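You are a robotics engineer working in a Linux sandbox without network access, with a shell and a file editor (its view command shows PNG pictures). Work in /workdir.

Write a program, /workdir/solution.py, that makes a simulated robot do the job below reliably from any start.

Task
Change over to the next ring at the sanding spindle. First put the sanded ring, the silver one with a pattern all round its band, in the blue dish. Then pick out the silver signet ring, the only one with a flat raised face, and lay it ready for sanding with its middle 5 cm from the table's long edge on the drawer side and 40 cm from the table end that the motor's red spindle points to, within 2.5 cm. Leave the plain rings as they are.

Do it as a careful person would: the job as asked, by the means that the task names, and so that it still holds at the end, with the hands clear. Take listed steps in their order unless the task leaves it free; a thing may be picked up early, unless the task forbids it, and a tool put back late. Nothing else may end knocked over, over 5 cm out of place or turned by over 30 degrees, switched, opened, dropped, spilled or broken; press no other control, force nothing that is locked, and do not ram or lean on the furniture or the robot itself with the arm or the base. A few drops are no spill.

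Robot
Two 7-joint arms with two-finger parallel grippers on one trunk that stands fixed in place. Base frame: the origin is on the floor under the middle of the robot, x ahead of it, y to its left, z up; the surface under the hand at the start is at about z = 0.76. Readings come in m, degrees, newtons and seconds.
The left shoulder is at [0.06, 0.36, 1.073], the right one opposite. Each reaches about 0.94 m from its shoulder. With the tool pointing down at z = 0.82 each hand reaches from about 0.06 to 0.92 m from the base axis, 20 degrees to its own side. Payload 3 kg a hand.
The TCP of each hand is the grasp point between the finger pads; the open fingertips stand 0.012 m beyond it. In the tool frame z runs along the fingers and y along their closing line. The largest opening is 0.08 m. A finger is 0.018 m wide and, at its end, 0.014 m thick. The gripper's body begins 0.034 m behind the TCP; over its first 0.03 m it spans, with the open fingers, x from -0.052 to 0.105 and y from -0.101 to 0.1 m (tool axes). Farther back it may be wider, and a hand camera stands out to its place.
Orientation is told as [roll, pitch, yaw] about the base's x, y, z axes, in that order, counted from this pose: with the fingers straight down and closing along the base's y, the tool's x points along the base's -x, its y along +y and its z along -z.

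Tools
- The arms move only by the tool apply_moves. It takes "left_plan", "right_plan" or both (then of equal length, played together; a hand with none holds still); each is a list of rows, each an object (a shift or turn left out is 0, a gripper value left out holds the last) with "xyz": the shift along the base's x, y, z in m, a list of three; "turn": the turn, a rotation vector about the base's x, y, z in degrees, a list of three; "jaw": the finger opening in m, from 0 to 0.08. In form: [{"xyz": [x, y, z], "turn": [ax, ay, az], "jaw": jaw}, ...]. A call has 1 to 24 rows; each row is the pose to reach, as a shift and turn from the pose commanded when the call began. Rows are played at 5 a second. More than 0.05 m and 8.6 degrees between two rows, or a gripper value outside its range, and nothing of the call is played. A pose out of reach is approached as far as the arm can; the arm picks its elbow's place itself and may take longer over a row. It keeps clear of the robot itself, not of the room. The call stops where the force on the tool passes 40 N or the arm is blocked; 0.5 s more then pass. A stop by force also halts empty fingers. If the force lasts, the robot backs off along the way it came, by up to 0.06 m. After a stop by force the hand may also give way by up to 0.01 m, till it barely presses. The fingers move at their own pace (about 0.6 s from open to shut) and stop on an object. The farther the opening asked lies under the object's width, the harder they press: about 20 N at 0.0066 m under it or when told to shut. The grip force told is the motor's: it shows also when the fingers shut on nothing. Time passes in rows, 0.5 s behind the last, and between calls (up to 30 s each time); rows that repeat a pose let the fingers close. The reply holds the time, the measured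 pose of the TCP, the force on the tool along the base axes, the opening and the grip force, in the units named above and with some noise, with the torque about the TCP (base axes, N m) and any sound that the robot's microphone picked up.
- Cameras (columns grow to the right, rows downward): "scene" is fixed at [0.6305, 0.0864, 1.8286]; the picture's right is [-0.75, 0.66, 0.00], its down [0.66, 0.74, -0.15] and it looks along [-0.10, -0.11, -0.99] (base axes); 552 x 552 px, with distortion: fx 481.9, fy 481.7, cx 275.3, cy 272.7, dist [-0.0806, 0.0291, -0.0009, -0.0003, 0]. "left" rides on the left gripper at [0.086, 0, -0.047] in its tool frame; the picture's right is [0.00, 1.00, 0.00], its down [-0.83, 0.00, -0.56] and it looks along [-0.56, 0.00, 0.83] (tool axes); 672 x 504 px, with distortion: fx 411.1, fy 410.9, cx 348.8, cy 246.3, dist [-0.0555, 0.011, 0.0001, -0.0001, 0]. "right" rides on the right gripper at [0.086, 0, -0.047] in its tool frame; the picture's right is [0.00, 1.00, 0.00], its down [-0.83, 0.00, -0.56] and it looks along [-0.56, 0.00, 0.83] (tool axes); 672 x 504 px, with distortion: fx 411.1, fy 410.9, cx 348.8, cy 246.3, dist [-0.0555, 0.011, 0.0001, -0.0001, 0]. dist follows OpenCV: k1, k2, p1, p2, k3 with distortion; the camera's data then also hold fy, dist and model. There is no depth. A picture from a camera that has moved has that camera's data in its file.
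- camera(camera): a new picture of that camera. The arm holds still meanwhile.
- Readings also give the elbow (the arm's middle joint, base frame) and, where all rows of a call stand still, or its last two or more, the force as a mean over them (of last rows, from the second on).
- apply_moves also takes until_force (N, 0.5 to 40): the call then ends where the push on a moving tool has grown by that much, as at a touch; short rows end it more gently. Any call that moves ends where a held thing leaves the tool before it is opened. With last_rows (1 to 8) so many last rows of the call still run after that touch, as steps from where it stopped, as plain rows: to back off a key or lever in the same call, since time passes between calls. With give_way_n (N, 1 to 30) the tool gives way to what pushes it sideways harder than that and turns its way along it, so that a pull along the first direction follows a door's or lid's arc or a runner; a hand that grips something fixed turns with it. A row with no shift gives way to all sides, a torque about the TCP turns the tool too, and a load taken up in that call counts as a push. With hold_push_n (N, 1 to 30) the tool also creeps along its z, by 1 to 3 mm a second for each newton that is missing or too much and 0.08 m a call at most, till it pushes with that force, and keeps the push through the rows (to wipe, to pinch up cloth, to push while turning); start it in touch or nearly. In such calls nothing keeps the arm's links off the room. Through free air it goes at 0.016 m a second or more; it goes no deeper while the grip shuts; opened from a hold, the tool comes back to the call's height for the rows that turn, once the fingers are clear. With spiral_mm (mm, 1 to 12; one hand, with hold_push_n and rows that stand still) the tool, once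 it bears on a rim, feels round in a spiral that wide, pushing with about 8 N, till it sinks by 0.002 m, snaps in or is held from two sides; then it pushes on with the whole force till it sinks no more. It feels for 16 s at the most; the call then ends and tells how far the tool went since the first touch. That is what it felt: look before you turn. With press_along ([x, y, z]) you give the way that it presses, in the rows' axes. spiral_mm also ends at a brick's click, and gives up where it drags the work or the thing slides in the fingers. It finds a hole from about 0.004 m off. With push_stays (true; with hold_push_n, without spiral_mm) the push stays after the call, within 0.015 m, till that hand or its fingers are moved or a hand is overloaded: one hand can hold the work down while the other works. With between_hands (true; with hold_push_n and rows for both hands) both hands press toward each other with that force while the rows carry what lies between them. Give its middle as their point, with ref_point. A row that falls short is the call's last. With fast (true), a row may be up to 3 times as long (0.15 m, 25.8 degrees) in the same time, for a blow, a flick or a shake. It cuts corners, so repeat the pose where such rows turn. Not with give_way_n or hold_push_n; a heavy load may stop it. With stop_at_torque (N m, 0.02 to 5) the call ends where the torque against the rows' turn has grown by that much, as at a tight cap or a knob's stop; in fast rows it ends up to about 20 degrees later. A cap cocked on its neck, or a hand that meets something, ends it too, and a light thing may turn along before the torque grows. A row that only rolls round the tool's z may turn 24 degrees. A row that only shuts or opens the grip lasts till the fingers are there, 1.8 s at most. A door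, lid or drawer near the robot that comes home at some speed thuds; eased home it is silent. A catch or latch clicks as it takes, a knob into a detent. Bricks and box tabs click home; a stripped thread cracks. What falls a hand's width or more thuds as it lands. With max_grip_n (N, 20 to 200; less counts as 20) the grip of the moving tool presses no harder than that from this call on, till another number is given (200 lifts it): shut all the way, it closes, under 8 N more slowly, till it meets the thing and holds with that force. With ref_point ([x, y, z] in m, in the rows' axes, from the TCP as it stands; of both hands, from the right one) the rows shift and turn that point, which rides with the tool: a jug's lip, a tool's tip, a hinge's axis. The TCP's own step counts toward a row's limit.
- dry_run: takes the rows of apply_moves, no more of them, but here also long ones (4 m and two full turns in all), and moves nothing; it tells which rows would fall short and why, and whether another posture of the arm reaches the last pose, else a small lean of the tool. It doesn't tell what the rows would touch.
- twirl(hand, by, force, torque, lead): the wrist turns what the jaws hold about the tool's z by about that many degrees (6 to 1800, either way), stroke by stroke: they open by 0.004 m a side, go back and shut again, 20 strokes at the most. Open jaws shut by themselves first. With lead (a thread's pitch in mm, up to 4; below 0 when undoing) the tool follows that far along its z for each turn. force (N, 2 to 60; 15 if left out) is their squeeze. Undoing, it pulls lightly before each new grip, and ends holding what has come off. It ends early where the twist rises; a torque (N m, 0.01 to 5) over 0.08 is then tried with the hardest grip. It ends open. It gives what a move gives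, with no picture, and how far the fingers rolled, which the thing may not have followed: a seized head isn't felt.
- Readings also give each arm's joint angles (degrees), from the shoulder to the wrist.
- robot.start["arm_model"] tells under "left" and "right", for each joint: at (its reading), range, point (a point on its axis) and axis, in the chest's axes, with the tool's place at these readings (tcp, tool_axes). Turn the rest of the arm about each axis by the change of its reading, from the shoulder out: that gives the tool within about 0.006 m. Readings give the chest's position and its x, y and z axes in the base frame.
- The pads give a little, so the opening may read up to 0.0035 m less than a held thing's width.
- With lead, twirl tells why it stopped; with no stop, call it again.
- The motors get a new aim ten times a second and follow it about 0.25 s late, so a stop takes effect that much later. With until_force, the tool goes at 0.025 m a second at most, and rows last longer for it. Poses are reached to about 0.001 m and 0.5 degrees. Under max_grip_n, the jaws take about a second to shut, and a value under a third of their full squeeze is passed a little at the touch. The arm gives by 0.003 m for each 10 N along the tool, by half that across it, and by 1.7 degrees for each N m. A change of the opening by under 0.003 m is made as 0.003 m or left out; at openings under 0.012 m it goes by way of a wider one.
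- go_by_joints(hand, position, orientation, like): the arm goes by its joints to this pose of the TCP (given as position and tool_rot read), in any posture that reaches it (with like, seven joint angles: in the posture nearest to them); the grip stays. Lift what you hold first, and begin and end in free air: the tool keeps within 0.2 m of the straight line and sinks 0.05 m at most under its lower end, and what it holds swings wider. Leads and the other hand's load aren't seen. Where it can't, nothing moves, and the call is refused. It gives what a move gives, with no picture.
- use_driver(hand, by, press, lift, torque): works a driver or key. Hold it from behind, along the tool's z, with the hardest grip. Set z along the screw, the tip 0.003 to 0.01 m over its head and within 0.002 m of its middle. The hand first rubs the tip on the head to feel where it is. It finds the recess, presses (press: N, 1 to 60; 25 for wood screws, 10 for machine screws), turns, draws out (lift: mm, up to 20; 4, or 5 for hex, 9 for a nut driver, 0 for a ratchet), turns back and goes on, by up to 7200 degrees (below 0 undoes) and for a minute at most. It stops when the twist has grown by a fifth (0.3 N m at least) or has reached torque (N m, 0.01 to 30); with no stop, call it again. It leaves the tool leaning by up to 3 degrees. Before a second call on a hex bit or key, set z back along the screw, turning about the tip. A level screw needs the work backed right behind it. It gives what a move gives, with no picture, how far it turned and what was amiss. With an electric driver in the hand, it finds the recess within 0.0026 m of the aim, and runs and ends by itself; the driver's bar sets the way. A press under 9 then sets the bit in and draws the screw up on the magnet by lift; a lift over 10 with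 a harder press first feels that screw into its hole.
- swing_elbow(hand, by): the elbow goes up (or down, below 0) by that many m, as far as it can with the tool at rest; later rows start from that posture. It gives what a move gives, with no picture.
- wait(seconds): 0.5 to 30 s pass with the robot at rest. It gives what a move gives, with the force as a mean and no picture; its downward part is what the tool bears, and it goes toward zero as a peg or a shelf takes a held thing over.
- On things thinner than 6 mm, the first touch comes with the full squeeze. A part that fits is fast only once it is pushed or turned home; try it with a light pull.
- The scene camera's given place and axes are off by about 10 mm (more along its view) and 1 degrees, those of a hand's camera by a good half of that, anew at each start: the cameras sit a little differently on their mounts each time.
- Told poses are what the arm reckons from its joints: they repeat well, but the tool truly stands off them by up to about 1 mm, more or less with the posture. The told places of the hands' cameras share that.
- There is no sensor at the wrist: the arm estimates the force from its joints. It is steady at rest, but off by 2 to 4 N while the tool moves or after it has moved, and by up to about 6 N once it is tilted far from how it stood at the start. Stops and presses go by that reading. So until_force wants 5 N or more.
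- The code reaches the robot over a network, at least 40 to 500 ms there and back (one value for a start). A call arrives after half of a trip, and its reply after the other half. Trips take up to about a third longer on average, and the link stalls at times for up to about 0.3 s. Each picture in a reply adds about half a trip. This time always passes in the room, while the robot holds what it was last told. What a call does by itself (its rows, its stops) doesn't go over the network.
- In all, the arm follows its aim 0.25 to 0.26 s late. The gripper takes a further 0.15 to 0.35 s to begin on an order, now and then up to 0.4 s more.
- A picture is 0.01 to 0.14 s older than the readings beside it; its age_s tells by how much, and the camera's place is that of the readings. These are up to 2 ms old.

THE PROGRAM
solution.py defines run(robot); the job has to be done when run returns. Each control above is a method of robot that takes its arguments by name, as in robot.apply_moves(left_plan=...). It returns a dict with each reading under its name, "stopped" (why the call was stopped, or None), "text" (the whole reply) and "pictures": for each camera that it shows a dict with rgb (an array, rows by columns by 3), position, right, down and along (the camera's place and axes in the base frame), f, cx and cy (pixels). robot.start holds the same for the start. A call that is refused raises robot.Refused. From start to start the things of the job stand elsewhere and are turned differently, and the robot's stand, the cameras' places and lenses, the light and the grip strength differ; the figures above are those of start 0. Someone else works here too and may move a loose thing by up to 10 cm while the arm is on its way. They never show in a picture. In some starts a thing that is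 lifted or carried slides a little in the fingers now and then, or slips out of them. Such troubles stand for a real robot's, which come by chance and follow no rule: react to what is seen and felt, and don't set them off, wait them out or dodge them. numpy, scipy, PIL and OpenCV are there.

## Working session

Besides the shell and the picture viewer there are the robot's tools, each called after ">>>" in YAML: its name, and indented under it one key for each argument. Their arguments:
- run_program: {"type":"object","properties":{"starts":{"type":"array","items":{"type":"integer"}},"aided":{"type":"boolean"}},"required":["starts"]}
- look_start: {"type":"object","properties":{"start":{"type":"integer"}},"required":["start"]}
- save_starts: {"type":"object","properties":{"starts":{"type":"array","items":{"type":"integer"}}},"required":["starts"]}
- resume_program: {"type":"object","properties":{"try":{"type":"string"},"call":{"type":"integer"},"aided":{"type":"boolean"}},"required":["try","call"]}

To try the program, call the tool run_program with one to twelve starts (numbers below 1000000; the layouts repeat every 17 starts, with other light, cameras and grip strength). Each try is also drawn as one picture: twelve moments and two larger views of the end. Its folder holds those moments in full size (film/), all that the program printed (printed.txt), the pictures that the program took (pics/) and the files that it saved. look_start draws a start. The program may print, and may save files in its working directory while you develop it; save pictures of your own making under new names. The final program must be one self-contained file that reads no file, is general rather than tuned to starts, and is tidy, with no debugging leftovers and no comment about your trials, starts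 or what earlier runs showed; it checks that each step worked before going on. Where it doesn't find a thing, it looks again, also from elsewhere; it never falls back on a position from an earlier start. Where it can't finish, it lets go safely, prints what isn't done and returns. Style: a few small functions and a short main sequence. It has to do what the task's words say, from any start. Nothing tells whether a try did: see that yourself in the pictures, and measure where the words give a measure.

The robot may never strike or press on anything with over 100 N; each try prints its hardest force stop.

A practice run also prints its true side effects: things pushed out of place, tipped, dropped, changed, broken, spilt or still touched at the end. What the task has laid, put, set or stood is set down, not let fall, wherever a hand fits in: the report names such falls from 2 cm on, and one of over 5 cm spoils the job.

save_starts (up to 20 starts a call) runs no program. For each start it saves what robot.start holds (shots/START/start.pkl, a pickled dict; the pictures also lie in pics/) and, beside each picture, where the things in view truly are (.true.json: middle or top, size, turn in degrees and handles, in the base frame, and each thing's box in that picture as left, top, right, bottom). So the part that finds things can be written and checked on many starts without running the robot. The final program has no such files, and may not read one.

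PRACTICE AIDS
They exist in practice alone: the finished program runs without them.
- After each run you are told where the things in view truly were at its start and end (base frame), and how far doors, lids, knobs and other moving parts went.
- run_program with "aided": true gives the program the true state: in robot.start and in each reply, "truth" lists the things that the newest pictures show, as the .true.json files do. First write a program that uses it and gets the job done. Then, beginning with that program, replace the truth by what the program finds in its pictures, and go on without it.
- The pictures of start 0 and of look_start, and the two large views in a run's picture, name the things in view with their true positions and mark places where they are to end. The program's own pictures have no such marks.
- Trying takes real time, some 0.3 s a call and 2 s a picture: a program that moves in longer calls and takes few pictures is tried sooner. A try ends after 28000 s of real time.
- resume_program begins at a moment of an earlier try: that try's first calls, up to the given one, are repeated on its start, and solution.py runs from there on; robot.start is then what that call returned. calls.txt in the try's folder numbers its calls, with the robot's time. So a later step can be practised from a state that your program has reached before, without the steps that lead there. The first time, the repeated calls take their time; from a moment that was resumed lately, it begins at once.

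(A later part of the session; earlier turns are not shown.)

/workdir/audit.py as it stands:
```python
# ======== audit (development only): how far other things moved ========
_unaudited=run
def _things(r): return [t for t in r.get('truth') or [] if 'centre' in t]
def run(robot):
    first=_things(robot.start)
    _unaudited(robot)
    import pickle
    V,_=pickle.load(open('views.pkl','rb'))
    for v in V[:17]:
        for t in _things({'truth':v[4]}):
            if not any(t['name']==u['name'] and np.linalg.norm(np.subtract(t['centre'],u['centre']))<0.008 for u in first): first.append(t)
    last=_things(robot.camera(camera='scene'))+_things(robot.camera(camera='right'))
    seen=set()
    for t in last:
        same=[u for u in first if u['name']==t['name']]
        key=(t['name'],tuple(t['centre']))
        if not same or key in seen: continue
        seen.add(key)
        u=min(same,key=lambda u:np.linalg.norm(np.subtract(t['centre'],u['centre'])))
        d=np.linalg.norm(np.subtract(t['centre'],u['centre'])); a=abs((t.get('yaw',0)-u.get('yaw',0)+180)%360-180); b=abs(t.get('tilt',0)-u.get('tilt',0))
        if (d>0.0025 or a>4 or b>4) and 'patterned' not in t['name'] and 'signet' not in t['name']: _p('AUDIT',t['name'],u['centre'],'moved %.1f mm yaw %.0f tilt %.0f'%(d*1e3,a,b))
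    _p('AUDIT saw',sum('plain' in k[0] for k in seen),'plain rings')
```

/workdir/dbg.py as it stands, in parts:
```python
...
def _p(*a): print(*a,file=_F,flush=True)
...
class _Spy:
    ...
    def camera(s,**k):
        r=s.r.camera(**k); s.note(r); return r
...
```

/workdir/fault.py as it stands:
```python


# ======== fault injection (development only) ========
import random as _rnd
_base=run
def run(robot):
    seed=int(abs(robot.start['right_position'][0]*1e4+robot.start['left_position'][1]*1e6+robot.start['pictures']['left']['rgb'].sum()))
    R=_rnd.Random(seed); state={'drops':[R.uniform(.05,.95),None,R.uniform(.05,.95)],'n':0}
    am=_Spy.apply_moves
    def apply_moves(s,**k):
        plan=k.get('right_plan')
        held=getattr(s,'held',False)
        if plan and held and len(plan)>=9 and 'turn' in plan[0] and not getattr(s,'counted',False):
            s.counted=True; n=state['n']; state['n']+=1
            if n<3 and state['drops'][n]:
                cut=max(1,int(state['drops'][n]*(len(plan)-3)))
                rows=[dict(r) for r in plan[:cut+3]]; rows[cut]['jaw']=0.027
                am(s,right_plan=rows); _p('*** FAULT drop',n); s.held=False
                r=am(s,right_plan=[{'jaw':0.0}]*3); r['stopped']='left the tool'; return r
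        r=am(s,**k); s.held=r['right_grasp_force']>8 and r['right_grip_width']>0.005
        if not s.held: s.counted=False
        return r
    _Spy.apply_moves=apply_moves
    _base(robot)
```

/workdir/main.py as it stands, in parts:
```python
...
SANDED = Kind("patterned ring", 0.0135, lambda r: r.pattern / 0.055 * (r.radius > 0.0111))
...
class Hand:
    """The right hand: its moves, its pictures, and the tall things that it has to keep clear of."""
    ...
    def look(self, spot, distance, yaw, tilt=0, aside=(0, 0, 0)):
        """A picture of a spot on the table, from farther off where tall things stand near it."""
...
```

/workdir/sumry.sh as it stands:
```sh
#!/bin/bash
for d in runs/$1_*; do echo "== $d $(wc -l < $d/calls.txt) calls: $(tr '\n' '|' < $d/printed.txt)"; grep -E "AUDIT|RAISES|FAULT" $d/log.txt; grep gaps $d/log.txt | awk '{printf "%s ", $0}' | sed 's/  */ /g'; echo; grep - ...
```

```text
truly, at the start (base frame, m): large patterned polished silver ring middle [0.42, 0.2, 0.767], turned -90.0 degrees; dish for sanded rings middle [0.721, -0.165, 0.769], turned 16.0 degrees; mid-size cast silver signet ring middle [0.647, -0.001, 0.769], turned -140.0 degrees; newspaper before the tray top [0.34, 0.2, 0.762], turned -90.0 degrees; red polishing mop middle [0.585, 0.194, 0.769], turned -90.0 degrees; dust tray middle [0.479, 0.329, 0.783], turned -87.0 degrees; lower newspaper sheet middle [0.492, 0.29, 0.76], its own corners [[0.295, 0.441, 0.76], [0.32, 0.112, 0.76], [0.688, 0.139, 0.761], [0.664, 0.468, 0.761]], 100% lying open; upper newspaper sheet middle [0.49, 0.268, 0.761], its own corners [[0.293, 0.435, 0.761], [0.302, 0.091, 0.765], [0.687, 0.1, 0.764], [0.678, 0.445, 0.766]], 100% lying open; kitchen scale middle [0.44, -0.16,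 0.769], turned -94.0 degrees; small narrow plain cast silver ring middle [0.453, 0.196, 0.765], turned -90.0 degrees; kitchen scale tare button middle [0.35, -0.209, 0.779], slid to -0.0 (shut 0.0, open 0.002); paint brush middle [0.415, 0.005, 0.768], turned 6.0 degrees; small narrow plain cast silver ring middle [0.646, 0.032, 0.768], turned 153.0 degrees; mid-size wide plain cast silver ring middle [0.432, 0.137, 0.765], turned -90.0 degrees; large wide plain cast silver ring middle [0.652, -0.033, 0.769], turned -73.0 degrees; mid-size wide plain polished silver ring middle [0.405, 0.157, 0.772], turned -168.0 degrees
truly, at the end (base frame, m): large patterned polished silver ring middle [0.721, -0.164, 0.771], turned 131.0 degrees; dish for sanded rings middle [0.721, -0.165, 0.769], turned 16.0 degrees; mid-size cast silver signet ring middle [0.353, 0.142, 0.765], turned 139.0 degrees; newspaper before the tray top [0.34, 0.2, 0.762], turned -90.0 degrees; mid-size wide plain polished silver ring middle [0.405, 0.158, 0.772], turned -166.0 degrees; mid-size wide plain polished silver ring middle [0.407, 0.145, 0.766], turned 147.0 degrees; mid-size wide plain cast silver ring middle [0.432, 0.137, 0.765], turned -90.0 degrees; small narrow plain cast silver ring middle [0.453, 0.196, 0.765], turned -90.0 degrees; paint brush middle [0.415, 0.005, 0.768], turned 6.0 degrees; small narrow plain cast silver ring middle [0.352, 0.292, 0.764], turned -90.0 degrees; brown wire scrap middle [0.493, 0.209, 0.762], turned -90.0 degrees; upper newspaper sheet middle [0.49, 0.268, 0.761], its own corners [[0.293, 0.435, 0.761], [0.302, 0.091, 0.766], [0.687, 0.1, 0.764], [0.678, 0.445, 0.766]], 100% lying open; sanding spindle middle [0.411, 0.368, 0.845], turned to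 0.0 degrees (shut 0.0, open 360.0); lower newspaper sheet middle [0.492, 0.29, 0.76], its own corners [[0.295, 0.441, 0.76], [0.32, 0.112, 0.76], [0.688, 0.139, 0.761], [0.664, 0.468, 0.761]], 100% lying open; wire scrap middle [0.4, 0.349, 0.765], turned -90.0 degrees; dust tray middle [0.479, 0.329, 0.783], turned -87.0 degrees
truly, parts that move: kitchen scale tare button slides from 0 (shut) to 2 (open) mm: -0 at the start, -0 to -0 on the way, -0 at the end; sanding spindle turns from 0 (shut) to 360 (open) degrees: 0 at the start, 0 to 0 on the way, 0 at the end
Done.

start 405: the program ran to its end; ended at 148 s after 98 calls; force stops 0; side effects: none; picture: runs/014_start405/film.png
truly, at the start (base frame, m): large patterned polished silver ring middle [0.47, 0.2, 0.767], turned -90.0 degrees; dish for sanded rings middle [0.698, -0.197, 0.769], turned 165.0 degrees; mid-size cast silver signet ring middle [0.697, -0.001, 0.769], turned -140.0 degrees; newspaper before the tray top [0.39, 0.2, 0.762], turned -90.0 degrees; sanding spindle middle [0.461, 0.368, 0.845], turned to 0.0 degrees (shut 0.0, open 360.0); kitchen scale middle [0.49, -0.16, 0.769], turned -94.0 degrees; dust tray middle [0.529, 0.329, 0.783], turned -87.0 degrees; red polishing mop middle [0.635, 0.194, 0.769], turned -90.0 degrees; lower newspaper sheet middle [0.542, 0.29, 0.76], its own corners [[0.345, 0.441, 0.76], [0.37, 0.112, 0.76], [0.738, 0.139, 0.761], [0.714, 0.468, 0.761]], 100% lying open; upper newspaper sheet middle [0.54, 0.268, 0.761], its own corners [[0.343, 0.435, 0.761], [0.352, 0.091, 0.765], [0.737, 0.1, 0.764], [0.728, 0.445, 0.766]], 100% lying open; kitchen scale tare button middle [0.4, -0.209, 0.779], slid to -0.0 (shut 0.0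, open 0.002); brown wire scrap middle [0.543, 0.209, 0.762], turned -90.0 degrees; wire scrap middle [0.505, 0.378, 0.765], turned -90.0 degrees; small narrow plain cast silver ring middle [0.503, 0.196, 0.765], turned -90.0 degrees; paint brush middle [0.465, 0.005, 0.768], turned 6.0 degrees; mid-size wide plain polished silver ring middle [0.455, 0.157, 0.772], turned -168.0 degrees
truly, at the end (base frame, m): large patterned polished silver ring middle [0.697, -0.194, 0.771], turned -116.0 degrees; dish for sanded rings middle [0.698, -0.197, 0.769], turned 165.0 degrees; mid-size cast silver signet ring middle [0.401, 0.143, 0.765], turned 136.0 degrees; newspaper before the tray top [0.39, 0.2, 0.762], turned -90.0 degrees; mid-size wide plain polished silver ring middle [0.455, 0.158, 0.772], turned -166.0 degrees; mid-size wide plain polished silver ring middle [0.457, 0.145, 0.766], turned 147.0 degrees; mid-size wide plain cast silver ring middle [0.482, 0.137, 0.765], turned -90.0 degrees; small narrow plain cast silver ring middle [0.503, 0.196, 0.765], turned -90.0 degrees; paint brush middle [0.465, 0.005, 0.768], turned 6.0 degrees; small narrow plain cast silver ring middle [0.402, 0.292, 0.764], turned -90.0 degrees; brown wire scrap middle [0.543, 0.209, 0.762], turned -90.0 degrees; upper newspaper sheet middle [0.54, 0.268, 0.761], its own corners [[0.343, 0.435, 0.761], [0.352, 0.091, 0.766], [0.737, 0.1, 0.764], [0.728, 0.445, 0.766]], 100% lying open; sanding spindle middle [0.461, 0.368, 0.845], turned to 0.0 degrees (shut 0.0, open 360.0); lower newspaper sheet middle [0.542, 0.29, 0.76], its own corners [[0.345, 0.441, 0.76], [0.37, 0.112, 0.76], [0.738, 0.139, 0.761], [0.714, 0.468, 0.761]], 100% lying open; wire scrap middle [0.45, 0.349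, 0.765], turned -90.0 degrees; dust tray middle [0.529, 0.329, 0.783], turned -87.0 degrees
truly, parts that move: sanding spindle turns from 0 (shut) to 360 (open) degrees: 0 at the start, 0 to 0 on the way, 0 at the end; kitchen scale tare button slides from 0 (shut) to 2 (open) mm: -0 at the start, -0 to -0 on the way, -0 at the end
Done.

start 406: the program ran to its end; ended at 169 s after 99 calls; force stops 0; side effects: none; picture: runs/014_start406/film.png
truly, at the start (base frame, m): large patterned polished silver ring middle [0.524, 0.147, 0.767], turned -162.0 degrees; dish for sanded rings middle [0.677, -0.23, 0.769], turned 48.0 degrees; mid-size cast silver signet ring middle [0.647, -0.051, 0.769], turned -140.0 degrees; newspaper before the tray top [0.34, 0.15, 0.762], turned -90.0 degrees; sanding spindle middle [0.411, 0.318, 0.845], turned to 0.0 degrees (shut 0.0, open 360.0); kitchen scale middle [0.44, -0.21, 0.769], turned -94.0 degrees; upper newspaper sheet middle [0.49, 0.218, 0.761], its own corners [[0.293, 0.385, 0.761], [0.302, 0.041, 0.765], [0.687, 0.05, 0.764], [0.678, 0.395, 0.766]], 100% lying open; red polishing mop middle [0.585, 0.144, 0.769], turned -90.0 degrees; dust tray middle [0.479, 0.279, 0.783], turned -87.0 degrees; lower newspaper sheet middle [0.492, 0.24, 0.76], its own corners [[0.295, 0.391, 0.76], [0.32, 0.062, 0.76], [0.688, 0.089, 0.761], [0.664, 0.418, 0.761]], 100% lying open; brown wire scrap middle [0.493, 0.159, 0.762], turned -90.0 degrees; small narrow plain cast silver ring middle [0.453, 0.146, 0.765], turned -90.0 degrees; wire scrap middle [0.455, 0.328, 0.765], turned -90.0 degrees; mid-size wide plain polished silver ring middle [0.405, 0.109, 0.772], turned -167.0 degrees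; paint brush middle [0.415, -0.045, 0.768], turned 6.0 degrees; mid-size wide plain cast silver ring middle [0.432, 0.087, 0.765], turned -90.0 degrees
truly, at the end (base frame, m): large patterned polished silver ring middle [0.678, -0.23, 0.771], turned 64.0 degrees; dish for sanded rings middle [0.677, -0.23, 0.769], turned 48.0 degrees; mid-size cast silver signet ring middle [0.352, 0.09, 0.765], turned 127.0 degrees; newspaper before the tray top [0.34, 0.15, 0.762], turned -90.0 degrees; mid-size wide plain polished silver ring middle [0.405, 0.109, 0.772], turned -167.0 degrees; mid-size wide plain polished silver ring middle [0.406, 0.097, 0.766], turned 147.0 degrees; mid-size wide plain cast silver ring middle [0.432, 0.087, 0.765], turned -90.0 degrees; paint brush middle [0.415, -0.045, 0.768], turned 6.0 degrees; small narrow plain cast silver ring middle [0.453, 0.146, 0.765], turned -90.0 degrees; small narrow plain cast silver ring middle [0.352, 0.242, 0.764], turned -90.0 degrees; brown wire scrap middle [0.493, 0.159, 0.762], turned -90.0 degrees; upper newspaper sheet middle [0.49, 0.218, 0.761], its own corners [[0.293, 0.385, 0.761], [0.302, 0.041, 0.766], [0.687, 0.05, 0.764], [0.678, 0.395, 0.766]], 100% lying open; sanding spindle middle [0.411, 0.318, 0.845], turned to 0.0 degrees (shut 0.0, open 360.0); lower newspaper sheet middle [0.492, 0.24, 0.76], its own corners [[0.295, 0.391, 0.76], [0.32, 0.062, 0.76], [0.688, 0.089, 0.761], [0.664, 0.418, 0.761]], 100% lying open; wire scrap middle [0.4, 0.299, 0.765], turned -90.0 degrees; dust tray middle [0.479, 0.279, 0.783], turned -87.0 degrees
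truly, parts that move: sanding spindle turns from 0 (shut) to 360 (open) degrees: 0 at the start, 0 to 0 on the way, 0 at the end; pliers handle turns from 0 (shut) to 35 (open) degrees: 0 at the start, 0 to 0 on the way, 0 at the end; kitchen scale tare button slides from 0 (shut) to 2 (open) mm: -0 at the start, -0 to -0 on the way, -0 at the end
Done.

start 407: the program ran to its end; ended at 163 s after 99 calls; force stops 0; side effects: none; picture: runs/014_start407/film.png
truly, at the start (base frame, m): large patterned polished silver ring middle [0.47, 0.1, 0.767], turned -90.0 degrees; dish for sanded rings middle [0.735, -0.251, 0.769], turned -170.0 degrees; mid-size cast silver signet ring middle [0.697, -0.101, 0.769], turned -140.0 degrees; newspaper before the tray top [0.39, 0.1, 0.762], turned -90.0 degrees; sanding spindle middle [0.461, 0.268, 0.845], turned to 0.0 degrees (shut 0.0, open 360.0); dust tray middle [0.529, 0.229, 0.783], turned -87.0 degrees; kitchen scale middle [0.49, -0.26, 0.769], turned -94.0 degrees; lower newspaper sheet middle [0.542, 0.19, 0.76], its own corners [[0.345, 0.341, 0.76], [0.369, 0.012, 0.76], [0.738, 0.039, 0.761], [0.714, 0.369, 0.761]], 100% lying open; upper newspaper sheet middle [0.54, 0.168, 0.761], its own corners [[0.343, 0.336, 0.761], [0.352, -0.009, 0.765], [0.737, 0.0, 0.764], [0.728, 0.345, 0.766]], 100% lying open; red polishing mop middle [0.635, 0.094, 0.769], turned -90.0 degrees; paint brush middle [0.465, -0.095, 0.768], turned 6.0 degrees; small narrow plain cast silver ring middle [0.503, 0.096, 0.765], turned -90.0 degrees; large wide plain cast silver ring middle [0.702, -0.133, 0.769], turned -73.0 degrees; small narrow plain cast silver ring middle [0.402, 0.192, 0.764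], turned -90.0 degrees; casting dish middle [0.715, -0.1, 0.769], turned -86.0 degrees; small narrow plain cast silver ring middle [0.696, -0.068, 0.768], turned 153.0 degrees
truly, at the end (base frame, m): large patterned polished silver ring middle [0.734, -0.251, 0.771], turned -120.0 degrees; dish for sanded rings middle [0.735, -0.251, 0.769], turned -170.0 degrees; mid-size cast silver signet ring middle [0.4, 0.041, 0.765], turned 128.0 degrees; newspaper before the tray top [0.39, 0.1, 0.762], turned -90.0 degrees; mid-size wide plain polished silver ring middle [0.455, 0.058, 0.772], turned -166.0 degrees; mid-size wide plain polished silver ring middle [0.457, 0.045, 0.766], turned 147.0 degrees; mid-size wide plain cast silver ring middle [0.482, 0.037, 0.765], turned -90.0 degrees; small narrow plain cast silver ring middle [0.503, 0.096, 0.765], turned -90.0 degrees; paint brush middle [0.465, -0.095, 0.768], turned 6.0 degrees; small narrow plain cast silver ring middle [0.402, 0.192, 0.764], turned -90.0 degrees; brown wire scrap middle [0.543, 0.109, 0.762], turned -90.0 degrees; upper newspaper sheet middle [0.54, 0.168, 0.761], its own corners [[0.343, 0.335, 0.761], [0.352, -0.009, 0.765], [0.737, 0.0, 0.764], [0.728, 0.345, 0.766]], 100% lying open; sanding spindle middle [0.461, 0.268, 0.845], turned to 0.0 degrees (shut 0.0, open 360.0); lower newspaper sheet middle [0.542, 0.19, 0.76], its own corners [[0.345, 0.341, 0.76], [0.369, 0.012, 0.76], [0.738, 0.039, 0.761], [0.714, 0.369, 0.761]], 100% lying open; wire scrap middle [0.45, 0.249, 0.765], turned -90.0 degrees; dust tray middle [0.529, 0.229, 0.783], turned -87.0 degrees
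truly, parts that move: sanding spindle turns from 0 (shut) to 360 (open) degrees: 0 at the start, 0 to 0 on the way, 0 at the end; kitchen scale tare button slides from 0 (shut) to 2 (open) mm: -0 at the start, -0 to -0 on the way, -0 at the end
Done.

start 408: the program ran to its end; ended at 173 s after 98 calls; force stops 0; side effects: none; picture: runs/014_start408/film.png
truly, at the start (base frame, m): large patterned polished silver ring middle [0.502, 0.209, 0.767], turned 131.0 degrees; dish for sanded rings middle [0.819, -0.163, 0.769], turned -35.0 degrees; mid-size cast silver signet ring middle [0.747, -0.001, 0.769], turned -140.0 degrees; newspaper before the tray top [0.44, 0.2, 0.762], turned -90.0 degrees; sanding spindle middle [0.511, 0.368, 0.845], turned to 0.0 degrees (shut 0.0, open 360.0); kitchen scale middle [0.54, -0.16, 0.769], turned -94.0 degrees; dust tray middle [0.579, 0.329, 0.783], turned -87.0 degrees; wire scrap middle [0.5, 0.348, 0.765], turned -90.0 degrees; brown wire scrap middle [0.495, 0.307, 0.765], turned -90.0 degrees; wire scrap middle [0.555, 0.378, 0.765], turned -90.0 degrees; wire scrap middle [0.498, 0.385, 0.765], turned -90.0 degrees; small narrow plain cast silver ring middle [0.452, 0.292, 0.764], turned -90.0 degrees; lower newspaper sheet middle [0.592, 0.29, 0.76], its own corners [[0.395, 0.441, 0.76], [0.42, 0.112, 0.76], [0.788, 0.139, 0.761], [0.764, 0.468, 0.761]], 100% lying open; upper newspaper sheet middle [0.59, 0.268, 0.761], its own corners [[0.393, 0.435, 0.761], [0.402, 0.091, 0.765], [0.787, 0.1, 0.764], [0.778, 0.445, 0.766]], 100% lying open; paint brush middle [0.515, 0.005, 0.768], turned 6.0 degrees; small narrow plain cast silver ring middle [0.553, 0.196, 0.765], turned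 -90.0 degrees
truly, at the end (base frame, m): large patterned polished silver ring middle [0.82, -0.163, 0.771], turned 63.0 degrees; dish for sanded rings middle [0.819, -0.163, 0.769], turned -35.0 degrees; mid-size cast silver signet ring middle [0.45, 0.141, 0.765], turned 128.0 degrees; newspaper before the tray top [0.44, 0.2, 0.762], turned -90.0 degrees; mid-size wide plain polished silver ring middle [0.505, 0.159, 0.772], turned -167.0 degrees; mid-size wide plain polished silver ring middle [0.506, 0.146, 0.766], turned 147.0 degrees; mid-size wide plain cast silver ring middle [0.532, 0.137, 0.765], turned -90.0 degrees; small narrow plain cast silver ring middle [0.553, 0.196, 0.765], turned -90.0 degrees; paint brush middle [0.515, 0.005, 0.768], turned 6.0 degrees; small narrow plain cast silver ring middle [0.452, 0.292, 0.764], turned -90.0 degrees; brown wire scrap middle [0.593, 0.209, 0.762], turned -90.0 degrees; brown wire scrap middle [0.495, 0.307, 0.765], turned -90.0 degrees; upper newspaper sheet middle [0.59, 0.268, 0.761], its own corners [[0.393, 0.435, 0.761], [0.402, 0.091, 0.765], [0.787, 0.1, 0.764], [0.778, 0.445, 0.766]], 100% lying open; sanding spindle middle [0.511, 0.368, 0.845], turned to 0.0 degrees (shut 0.0, open 360.0); lower newspaper sheet middle [0.592, 0.29, 0.76], its own corners [[0.395, 0.441, 0.76], [0.42, 0.112, 0.76], [0.788, 0.139, 0.761], [0.764, 0.468, 0.761]], 100% lying open; wire scrap middle [0.5, 0.349, 0.765], turned -90.0 degrees
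truly, parts that move: sanding spindle turns from 0 (shut) to 360 (open) degrees: 0 at the start, 0 to 0 on the way, 0 at the end; pliers handle turns from 0 (shut) to 35 (open) degrees: 0 at the start, 0 to 0 on the way, 0 at the end; kitchen scale tare button slides from 0 (shut) to 2 (open) mm: -0 at the start, -0 to -0 on the way, -0 at the end
Done.

start 409: the program ran to its end; ended at 160 s after 99 calls; force stops 0; side effects: none; picture: runs/014_start409/film.png
truly, at the start (base frame, m): large patterned polished silver ring middle [0.406, 0.153, 0.767], turned 5.0 degrees; dish for sanded rings middle [0.68, -0.268, 0.769], turned -174.0 degrees; mid-size cast silver signet ring middle [0.647, -0.051, 0.769], turned -140.0 degrees; newspaper before the tray top [0.34, 0.15, 0.762], turned -90.0 degrees; sanding spindle middle [0.411, 0.318, 0.845], turned to 0.0 degrees (shut 0.0, open 360.0); dust tray middle [0.479, 0.279, 0.783], turned -87.0 degrees; lower newspaper sheet middle [0.492, 0.24, 0.76], its own corners [[0.295, 0.391, 0.76], [0.319, 0.062, 0.76], [0.688, 0.089, 0.761], [0.664, 0.419, 0.761]], 100% lying open; upper newspaper sheet middle [0.49, 0.218, 0.761], its own corners [[0.293, 0.385, 0.761], [0.302, 0.041, 0.765], [0.687, 0.05, 0.764], [0.678, 0.395, 0.766]], 100% lying open; red polishing mop middle [0.585, 0.144, 0.769], turned -90.0 degrees; brown wire scrap middle [0.493, 0.159, 0.762], turned -90.0 degrees; small narrow plain cast silver ring middle [0.453, 0.146, 0.765], turned -90.0 degrees; kitchen scale middle [0.44, -0.21, 0.769], turned -94.0 degrees; large wide plain cast silver ring middle [0.652, -0.083, 0.769], turned -73.0 degrees; small narrow plain cast silver ring middle [0.352, 0.242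, 0.764], turned -90.0 degrees; mid-size wide plain polished silver ring middle [0.405, 0.109, 0.772], turned -167.0 degrees; casting dish middle [0.665, -0.05, 0.769], turned -86.0 degrees
truly, at the end (base frame, m): large patterned polished silver ring middle [0.68, -0.266, 0.771], turned -45.0 degrees; dish for sanded rings middle [0.68, -0.268, 0.769], turned -174.0 degrees; mid-size cast silver signet ring middle [0.35, 0.092, 0.765], turned 115.0 degrees; newspaper before the tray top [0.34, 0.15, 0.762], turned -90.0 degrees; mid-size wide plain polished silver ring middle [0.405, 0.109, 0.772], turned -167.0 degrees; mid-size wide plain polished silver ring middle [0.406, 0.097, 0.766], turned 147.0 degrees; mid-size wide plain cast silver ring middle [0.432, 0.087, 0.765], turned -90.0 degrees; small narrow plain cast silver ring middle [0.453, 0.146, 0.765], turned -90.0 degrees; paint brush middle [0.415, -0.045, 0.768], turned 6.0 degrees; small narrow plain cast silver ring middle [0.352, 0.242, 0.764], turned -90.0 degrees; brown wire scrap middle [0.493, 0.159, 0.762], turned -90.0 degrees; upper newspaper sheet middle [0.49, 0.218, 0.761], its own corners [[0.293, 0.385, 0.761], [0.302, 0.041, 0.765], [0.687, 0.05, 0.764], [0.678, 0.395, 0.766]], 100% lying open; sanding spindle middle [0.411, 0.318, 0.845], turned to 0.0 degrees (shut 0.0, open 360.0); lower newspaper sheet middle [0.492, 0.24, 0.76], its own corners [[0.295, 0.391, 0.76], [0.319, 0.062, 0.76], [0.688, 0.089, 0.761], [0.664, 0.419, 0.761]], 100% lying open; wire scrap middle [0.4, 0.299, 0.765], turned -90.0 degrees; dust tray middle [0.479, 0.28, 0.783], turned -87.0 degrees
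truly, parts that move: sanding spindle turns from 0 (shut) to 360 (open) degrees: 0 at the start, 0 to 0 on the way, 0 at the end; kitchen scale tare button slides from 0 (shut) to 2 (open) mm: -0 at the start, -0 to -0 on the way, -0 at the end; motor switch turns from 0 (shut) to 50 (open) degrees: 0 at the start, 0 to 0 on the way, 0 at the end; pliers handle turns from 0 (shut) to 35 (open) degrees: 0 at the start, 0 to 0 on the way, 0 at the end
Done.

start 410: the program ran to its end; ended at 171 s after 101 calls; force stops 0; side effects: none; picture: runs/014_start410/film.png
truly, at the start (base frame, m): large patterned polished silver ring middle [0.47, 0.1, 0.767], turned -90.0 degrees; dish for sanded rings middle [0.75, -0.256, 0.769], turned -77.0 degrees; mid-size cast silver signet ring middle [0.697, -0.101, 0.769], turned -140.0 degrees; newspaper before the tray top [0.39, 0.1, 0.762], turned -90.0 degrees; kitchen scale middle [0.49, -0.26, 0.769], turned -94.0 degrees; kitchen scale tare button middle [0.4, -0.309, 0.779], slid to -0.0 (shut 0.0, open 0.002); red polishing mop middle [0.635, 0.094, 0.769], turned -90.0 degrees; large wide plain cast silver ring middle [0.702, -0.133, 0.769], turned -73.0 degrees; dust tray middle [0.529, 0.229, 0.783], turned -87.0 degrees; lower newspaper sheet middle [0.542, 0.19, 0.76], its own corners [[0.345, 0.341, 0.76], [0.369, 0.012, 0.76], [0.738, 0.039, 0.761], [0.714, 0.368, 0.761]], 100% lying open; upper newspaper sheet middle [0.54, 0.168, 0.761], its own corners [[0.343, 0.335, 0.761], [0.352, -0.009, 0.765], [0.737, 0.0, 0.764], [0.728, 0.345, 0.766]], 100% lying open; paint brush middle [0.465, -0.095, 0.768], turned 6.0 degrees; casting dish middle [0.715, -0.1, 0.769], turned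 -86.0 degrees; small narrow plain cast silver ring middle [0.503, 0.096, 0.765], turned -90.0 degrees; small narrow plain cast silver ring middle [0.696, -0.068, 0.768], turned 153.0 degrees; mid-size wide plain cast silver ring middle [0.482, 0.037, 0.765], turned -90.0 degrees
truly, at the end (base frame, m): large patterned polished silver ring middle [0.752, -0.256, 0.771], turned -115.0 degrees; dish for sanded rings middle [0.75, -0.256, 0.769], turned -77.0 degrees; mid-size cast silver signet ring middle [0.4, 0.042, 0.765], turned 114.0 degrees; newspaper before the tray top [0.39, 0.1, 0.762], turned -90.0 degrees; mid-size wide plain polished silver ring middle [0.455, 0.058, 0.772], turned -167.0 degrees; mid-size wide plain polished silver ring middle [0.456, 0.046, 0.766], turned 147.0 degrees; mid-size wide plain cast silver ring middle [0.482, 0.037, 0.765], turned -90.0 degrees; paint brush middle [0.465, -0.095, 0.768], turned 6.0 degrees; small narrow plain cast silver ring middle [0.503, 0.096, 0.765], turned -90.0 degrees; small narrow plain cast silver ring middle [0.402, 0.192, 0.764], turned -90.0 degrees; brown wire scrap middle [0.543, 0.109, 0.762], turned -90.0 degrees; upper newspaper sheet middle [0.54, 0.168, 0.761], its own corners [[0.343, 0.335, 0.761], [0.352, -0.009, 0.765], [0.737, 0.0, 0.764], [0.728, 0.345, 0.766]], 100% lying open; sanding spindle middle [0.461, 0.268, 0.845], turned to 0.0 degrees (shut 0.0, open 360.0); lower newspaper sheet middle [0.542, 0.19, 0.76], its own corners [[0.345, 0.341, 0.76], [0.369, 0.012, 0.76], [0.738, 0.039, 0.761], [0.714, 0.368, 0.761]], 100% lying open; dust tray middle [0.529, 0.229, 0.783], turned -87.0 degrees; red polishing mop middle [0.635, 0.094, 0.769], turned -90.0 degrees
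truly, parts that move: kitchen scale tare button slides from 0 (shut) to 2 (open) mm: -0 at the start, -0 to -0 on the way, -0 at the end; sanding spindle turns from 0 (shut) to 360 (open) degrees: 0 at the start, 0 to 0 on the way, 0 at the end
Done.

start 411: the program ran to its end; ended at 158 s after 105 calls; force stops 0; side effects: none; picture: runs/014_start411/film.png
truly, at the start (base frame, m): large patterned polished silver ring middle [0.449, 0.163, 0.767], turned -71.0 degrees; dish for sanded rings middle [0.744, -0.238, 0.769], turned -5.0 degrees; mid-size cast silver signet ring middle [0.697, -0.051, 0.769], turned -140.0 degrees; newspaper before the tray top [0.39, 0.15, 0.762], turned -90.0 degrees; sanding spindle middle [0.461, 0.318, 0.845], turned to 0.0 degrees (shut 0.0, open 360.0); dust tray middle [0.529, 0.279, 0.783], turned -87.0 degrees; brown wire scrap middle [0.445, 0.257, 0.765], turned -90.0 degrees; wire scrap middle [0.45, 0.299, 0.765], turned -90.0 degrees; upper newspaper sheet middle [0.54, 0.218, 0.761], its own corners [[0.343, 0.385, 0.761], [0.352, 0.041, 0.765], [0.737, 0.05, 0.764], [0.728, 0.395, 0.766]], 100% lying open; lower newspaper sheet middle [0.542, 0.24, 0.76], its own corners [[0.345, 0.391, 0.76], [0.369, 0.062, 0.76], [0.738, 0.089, 0.761], [0.714, 0.419, 0.761]], 100% lying open; small narrow plain cast silver ring middle [0.402, 0.242, 0.764], turned -90.0 degrees; wire scrap middle [0.505, 0.328, 0.765], turned -90.0 degrees; small narrow plain cast silver ring middle [0.503, 0.146, 0.765], turned -90.0 degrees; wire scrap middle [0.448, 0.335, 0.765], turned -90.0 degrees; brown wire scrap middle [0.543, 0.159, 0.762], turned -90.0 degrees; mid-size wide plain polished silver ring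 middle [0.455, 0.109, 0.772], turned -167.0 degrees
truly, at the end (base frame, m): large patterned polished silver ring middle [0.744, -0.234, 0.771], turned -137.0 degrees; dish for sanded rings middle [0.744, -0.238, 0.769], turned -5.0 degrees; mid-size cast silver signet ring middle [0.402, 0.093, 0.765], turned 127.0 degrees; newspaper before the tray top [0.39, 0.15, 0.762], turned -90.0 degrees; mid-size wide plain polished silver ring middle [0.455, 0.109, 0.772], turned -167.0 degrees; mid-size wide plain polished silver ring middle [0.456, 0.097, 0.766], turned 147.0 degrees; mid-size wide plain cast silver ring middle [0.482, 0.087, 0.765], turned -90.0 degrees; paint brush middle [0.465, -0.045, 0.768], turned 6.0 degrees; small narrow plain cast silver ring middle [0.503, 0.146, 0.765], turned -90.0 degrees; small narrow plain cast silver ring middle [0.402, 0.242, 0.764], turned -90.0 degrees; brown wire scrap middle [0.543, 0.159, 0.762], turned -90.0 degrees; brown wire scrap middle [0.445, 0.257, 0.765], turned -90.0 degrees; upper newspaper sheet middle [0.54, 0.218, 0.761], its own corners [[0.343, 0.385, 0.761], [0.352, 0.041, 0.765], [0.737, 0.05, 0.764], [0.728, 0.395, 0.766]], 100% lying open; sanding spindle middle [0.461, 0.318, 0.845], turned to 0.0 degrees (shut 0.0, open 360.0); lower newspaper sheet middle [0.542, 0.24, 0.76], its own corners [[0.345, 0.391, 0.76], [0.369, 0.062, 0.76], [0.738, 0.089, 0.761], [0.714, 0.418, 0.761]], 100% lying open; wire scrap middle [0.45, 0.299, 0.765], turned -90.0 degrees
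truly, parts that move: sanding spindle turns from 0 (shut) to 360 (open) degrees: 0 at the start, 0 to 0 on the way, 0 at the end; pliers handle turns from 0 (shut) to 35 (open) degrees: 0 at the start, 0 to 0 on the way, 0 at the end; kitchen scale tare button slides from 0 (shut) to 2 (open) mm: -0 at the start, -0 to -0 on the way, -0 at the end
Done.

start 412: the program ran to its end; ended at 166 s after 100 calls; force stops 0; side effects: none; picture: runs/014_start412/film.png
truly, at the start (base frame, m): large patterned polished silver ring middle [0.47, 0.1, 0.767], turned -90.0 degrees; dish for sanded rings middle [0.737, -0.253, 0.769], turned 151.0 degrees; mid-size cast silver signet ring middle [0.697, -0.101, 0.769], turned -140.0 degrees; newspaper before the tray top [0.39, 0.1, 0.762], turned -90.0 degrees; kitchen scale tare button middle [0.4, -0.309, 0.779], slid to -0.0 (shut 0.0, open 0.002); kitchen scale middle [0.49, -0.26, 0.769], turned -94.0 degrees; paint brush middle [0.465, -0.095, 0.768], turned 6.0 degrees; red polishing mop middle [0.635, 0.094, 0.769], turned -90.0 degrees; sanding spindle middle [0.461, 0.268, 0.845], turned to 0.0 degrees (shut 0.0, open 360.0); dust tray middle [0.529, 0.229, 0.783], turned -87.0 degrees; upper newspaper sheet middle [0.54, 0.168, 0.761], its own corners [[0.343, 0.335, 0.761], [0.352, -0.009, 0.765], [0.737, 0.0, 0.764], [0.728, 0.345, 0.766]], 100% lying open; lower newspaper sheet middle [0.542, 0.19, 0.76], its own corners [[0.345, 0.341, 0.76], [0.369, 0.012, 0.76], [0.738, 0.039, 0.761], [0.714, 0.368, 0.761]], 100% lying open; small narrow plain cast silver ring middle [0.503, 0.096, 0.765], turned -90.0 degrees; mid-size wide plain cast silver ring middle [0.482, 0.037,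 0.765], turned -90.0 degrees; mid-size wide plain polished silver ring middle [0.455, 0.057, 0.772], turned -168.0 degrees; small narrow plain cast silver ring middle [0.696, -0.068, 0.768], turned 153.0 degrees
truly, at the end (base frame, m): large patterned polished silver ring middle [0.739, -0.252, 0.771], turned -116.0 degrees; dish for sanded rings middle [0.737, -0.253, 0.769], turned 151.0 degrees; mid-size cast silver signet ring middle [0.4, 0.041, 0.765], turned 127.0 degrees; newspaper before the tray top [0.39, 0.1, 0.762], turned -90.0 degrees; mid-size wide plain polished silver ring middle [0.455, 0.058, 0.772], turned -167.0 degrees; mid-size wide plain polished silver ring middle [0.456, 0.046, 0.766], turned 147.0 degrees; mid-size wide plain cast silver ring middle [0.482, 0.037, 0.765], turned -90.0 degrees; paint brush middle [0.465, -0.095, 0.768], turned 6.0 degrees; small narrow plain cast silver ring middle [0.503, 0.096, 0.765], turned -90.0 degrees; small narrow plain cast silver ring middle [0.402, 0.192, 0.764], turned -90.0 degrees; brown wire scrap middle [0.543, 0.109, 0.762], turned -90.0 degrees; upper newspaper sheet middle [0.54, 0.168, 0.761], its own corners [[0.343, 0.335, 0.761], [0.352, -0.009, 0.765], [0.737, 0.0, 0.764], [0.728, 0.345, 0.766]], 100% lying open; sanding spindle middle [0.461, 0.268, 0.845], turned to 0.0 degrees (shut 0.0, open 360.0); lower newspaper sheet middle [0.542, 0.19, 0.76], its own corners [[0.345, 0.341, 0.76], [0.369, 0.012, 0.76], [0.738, 0.039, 0.761], [0.714, 0.368, 0.761]], 100% lying open; dust tray middle [0.529, 0.229, 0.783], turned -87.0 degrees; red polishing mop middle [0.635, 0.094, 0.769], turned -90.0 degrees
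truly, parts that move: kitchen scale tare button slides from 0 (shut) to 2 (open) mm: -0 at the start, -0 to -0 on the way, -0 at the end; sanding spindle turns from 0 (shut) to 360 (open) degrees: 0 at the start, 0 to 0 on the way, 0 at the end
Done.
```

```bash
cd /workdir && ./sumry.sh 014
```

```text
== runs/014_start401 97 calls: Done.|
AUDIT saw 5 plain rings
 gaps [15.5 12.8 16.8 26.9 20.7 45.9 42.9] gaps [ 1.4 11.5 19. 28.8 48.8 23.6 86.8] gaps [ 24.4 32.7 38.2 44.3 50.6 63.9 106.3] 
 P ((0.707, -0.257, 0.8), 1); P ((0.707, -0.256, 0.771), 0); S ((0.35, 0.091, 0.765), 6);
== runs/014_start402 104 calls: Done.|
AUDIT saw 5 plain rings
 gaps [ 3.1 12.8 7.5 6.6 26.4 22.2 42.4] gaps [ 5.3 10.2 16.7 30.6 48.9 31.5 94.2] gaps [22.8 26.2 30.8 34.9 41.1 41.8 90.6] 
 P ((0.671, -0.234, 0.799), 0); P ((0.67, -0.233, 0.771), 0); S ((0.351, 0.092, 0.765), 6);
== runs/014_start403 98 calls: Done.|
AUDIT mid-size wide plain polished silver ring [0.506, 0.143, 0.766] moved 3.0 mm yaw 1 tilt 0
AUDIT saw 5 plain rings
 gaps [ 5.7 10.5 6.4 3.3 19.6 29.8 35. ] gaps [ 4.1 11.2 19.2 34.1 45.1 40.1 100.1] gaps [25.9 28.6 32.6 33.4 37.5 58.4 78.4] 
 P ((0.814, -0.182, 0.795), 0); P ((0.817, -0.181, 0.771), 0); S ((0.451, 0.141, 0.765), 6);
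== runs/014_start404 103 calls: Done.|
AUDIT saw 5 plain rings
 gaps [ 5.3 13. 10.3 5.5 14.7 31.8 29.6] gaps [ 4.4 12. 18.1 32. 50.4 31.9 94.4] gaps [21.9 27.5 32.6 37.2 43.6 58.8 91.1] 
 P ((0.721, -0.164, 0.8), 1); P ((0.721, -0.164, 0.771), 0); S ((0.353, 0.142, 0.765), 6);
== runs/014_start405 98 calls: Done.|
AUDIT saw 5 plain rings
 gaps [ 4.9 12.2 6. 7.5 23.4 24.3 40.8] gaps [ 2.7 11. 19. 34.2 44. 37.6 98.7] gaps [23.9 25.9 28.5 27.2 32.7 48.5 76.5] 
 P ((0.701, -0.197, 0.799), 1); P ((0.697, -0.194, 0.771), 0); S ((0.401, 0.143, 0.765), 6);
== runs/014_start406 99 calls: Done.|
AUDIT saw 5 plain rings
 gaps [10.7 11.2 13.8 14.1 30.1 24.4 72.9] gaps [ 0.2 11.9 19.7 33. 50.1 32.6 95.5] gaps [21.7 26.2 31. 37.3 42.3 57.4 91.7] 
 P ((0.682, -0.229, 0.797), 0); P ((0.678, -0.23, 0.771), 0); S ((0.352, 0.09, 0.765), 6);
== runs/014_start407 99 calls: Done.|
AUDIT saw 5 plain rings
 gaps [ 3.2 13.8 7.8 5.2 24.8 23.5 39.9] gaps [ 1. 10.9 18.4 33.5 48.6 33.6 96.2] gaps [25.5 29.9 34.5 38.7 43.6 61.1 89.8] 
 P ((0.738, -0.249, 0.799), 0); P ((0.734, -0.251, 0.771), 0); S ((0.4, 0.041, 0.765), 6);
== runs/014_start408 98 calls: Done.|
AUDIT saw 5 plain rings
 gaps [11.3 14.6 21.6 17.3 16.7 22.2 52.1] gaps [ 2.5 11.1 18.2 32.4 48.6 32.1 94.8] gaps [27.3 31.8 36. 38.6 42.8 61.8 92. ] 
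 P ((0.824, -0.161, 0.797), 1); P ((0.82, -0.163, 0.771), 0); S ((0.45, 0.141, 0.765), 6);
== runs/014_start409 99 calls: Done.|
AUDIT saw 5 plain rings
 gaps [ 5.5 15.3 14.6 16.2 16.7 23.1 51.7] gaps [ 2.7 10.7 17.7 32. 48.1 31. 94.4] gaps [29.6 33.4 37.4 24.5 24.6 42.4 80.3] 
 P ((0.683, -0.265, 0.796), 0); P ((0.68, -0.266, 0.771), 0); S ((0.35, 0.092, 0.765), 6);
== runs/014_start410 101 calls: Done.|
AUDIT mid-size wide plain polished silver ring [0.456, 0.043, 0.766] moved 3.0 mm yaw 1 tilt 0
AUDIT saw 5 plain rings
 gaps [ 3.6 12. 5.6 4.8 26.6 23.5 39.8] gaps [ 0.9 10.6 17.7 27.6 47.7 23.2 86. ] gaps [24.3 23.5 26.4 25.1 26.2 34.6 81.3] 
 P ((0.754, -0.254, 0.798), 0); P ((0.752, -0.256, 0.771), 0); S ((0.4, 0.042, 0.765), 6);
== runs/014_start411 105 calls: Done.|
AUDIT saw 5 plain rings
 gaps [15.4 17.4 21.9 15.1 10.2 19.4 48.4] gaps [ 1.9 12.3 19.6 29.2 49.5 24.1 87.2] gaps [24.3 30.4 35.7 26.2 33.7 54.1 86.2] 
 P ((0.747, -0.235, 0.799), 0); P ((0.744, -0.234, 0.771), 0); S ((0.402, 0.093, 0.765), 6);
== runs/014_start412 100 calls: Done.|
AUDIT mid-size wide plain polished silver ring [0.456, 0.043, 0.766] moved 3.0 mm yaw 1 tilt 0
AUDIT saw 5 plain rings
 gaps [ 3.9 13.1 6.9 6.1 27.8 24.3 38.2] gaps [ 0.6 9. 16.5 27. 47.9 23.9 87.2] gaps [ 23.6 31.5 36.9 44.6 50.7 64.7 105.5] 
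 P ((0.737, -0.251, 0.799), 0); P ((0.739, -0.252, 0.771), 0); S ((0.4, 0.041, 0.765), 6);
```

```bash
cd /workdir && python3 - <<'E'
s=open('audit.py').read()
s=s.replace("_unaudited=run\n","""_unaudited=run
_HANDS=[];_init=Hand.__init__
def _init2(self,r): _init(self,r); _HANDS.append(self)
Hand.__init__=_init2
""")
s=s.replace("for v in V[:17]:","for v in V[:26]:")
s=s.replace("    last=_things(robot.camera(camera='scene'))+_things(robot.camera(camera='right'))\n",
"""    last=_things(robot.camera(camera='scene'))+_things(robot.camera(camera='right'))
    c=[u for u in first if u['name']=='casting dish'][0]['centre']; _HANDS[0].look(np.array(c),0.25,0)
    last+=_things({'truth':_HANDS[0].robot.last_truth})
""")
open('audit.py','w').write(s)
E
cat > stale.py <<'E'


# ======== stale positions (development only) ========
import random as _r2
_fresh=run
def run(robot):
    R=_r2.Random(int(robot.start['pictures']['right']['rgb'].sum()))
    def off(lo=.03):
        a=R.uniform(0,6.283); return R.uniform(lo,.1)*np.array([np.cos(a),np.sin(a),0])
    G=globals(); sv,fr=G['survey'],G['find_ring']; st={'n':0,'at':R.choice([1,1,2,3,99])}
    def survey(hand):
        spots,dish,ready=sv(hand); o=off(.07); _p('*** FAULT dish off',np.round(o,3)); return spots,dish+o,ready
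    def find_ring(hand,kind,hints):
        ring,others,views=fr(hand,kind,hints); st['n']+=1
        if st['n']==st['at'] and kind is SANDED and abs(ring.top[1]-0.15)<0.1:
            o=off(); o[1]=-abs(o[1]); _p('*** FAULT ring off',np.round(o,3)); ring=ring._replace(top=ring.top+o)
        return ring,others,views
    G['survey'],G['find_ring']=survey,find_ring
    _fresh(robot)
E
cat main.py dbg.py fault.py stale.py audit.py > solution.py
```

```text
(no output)
```

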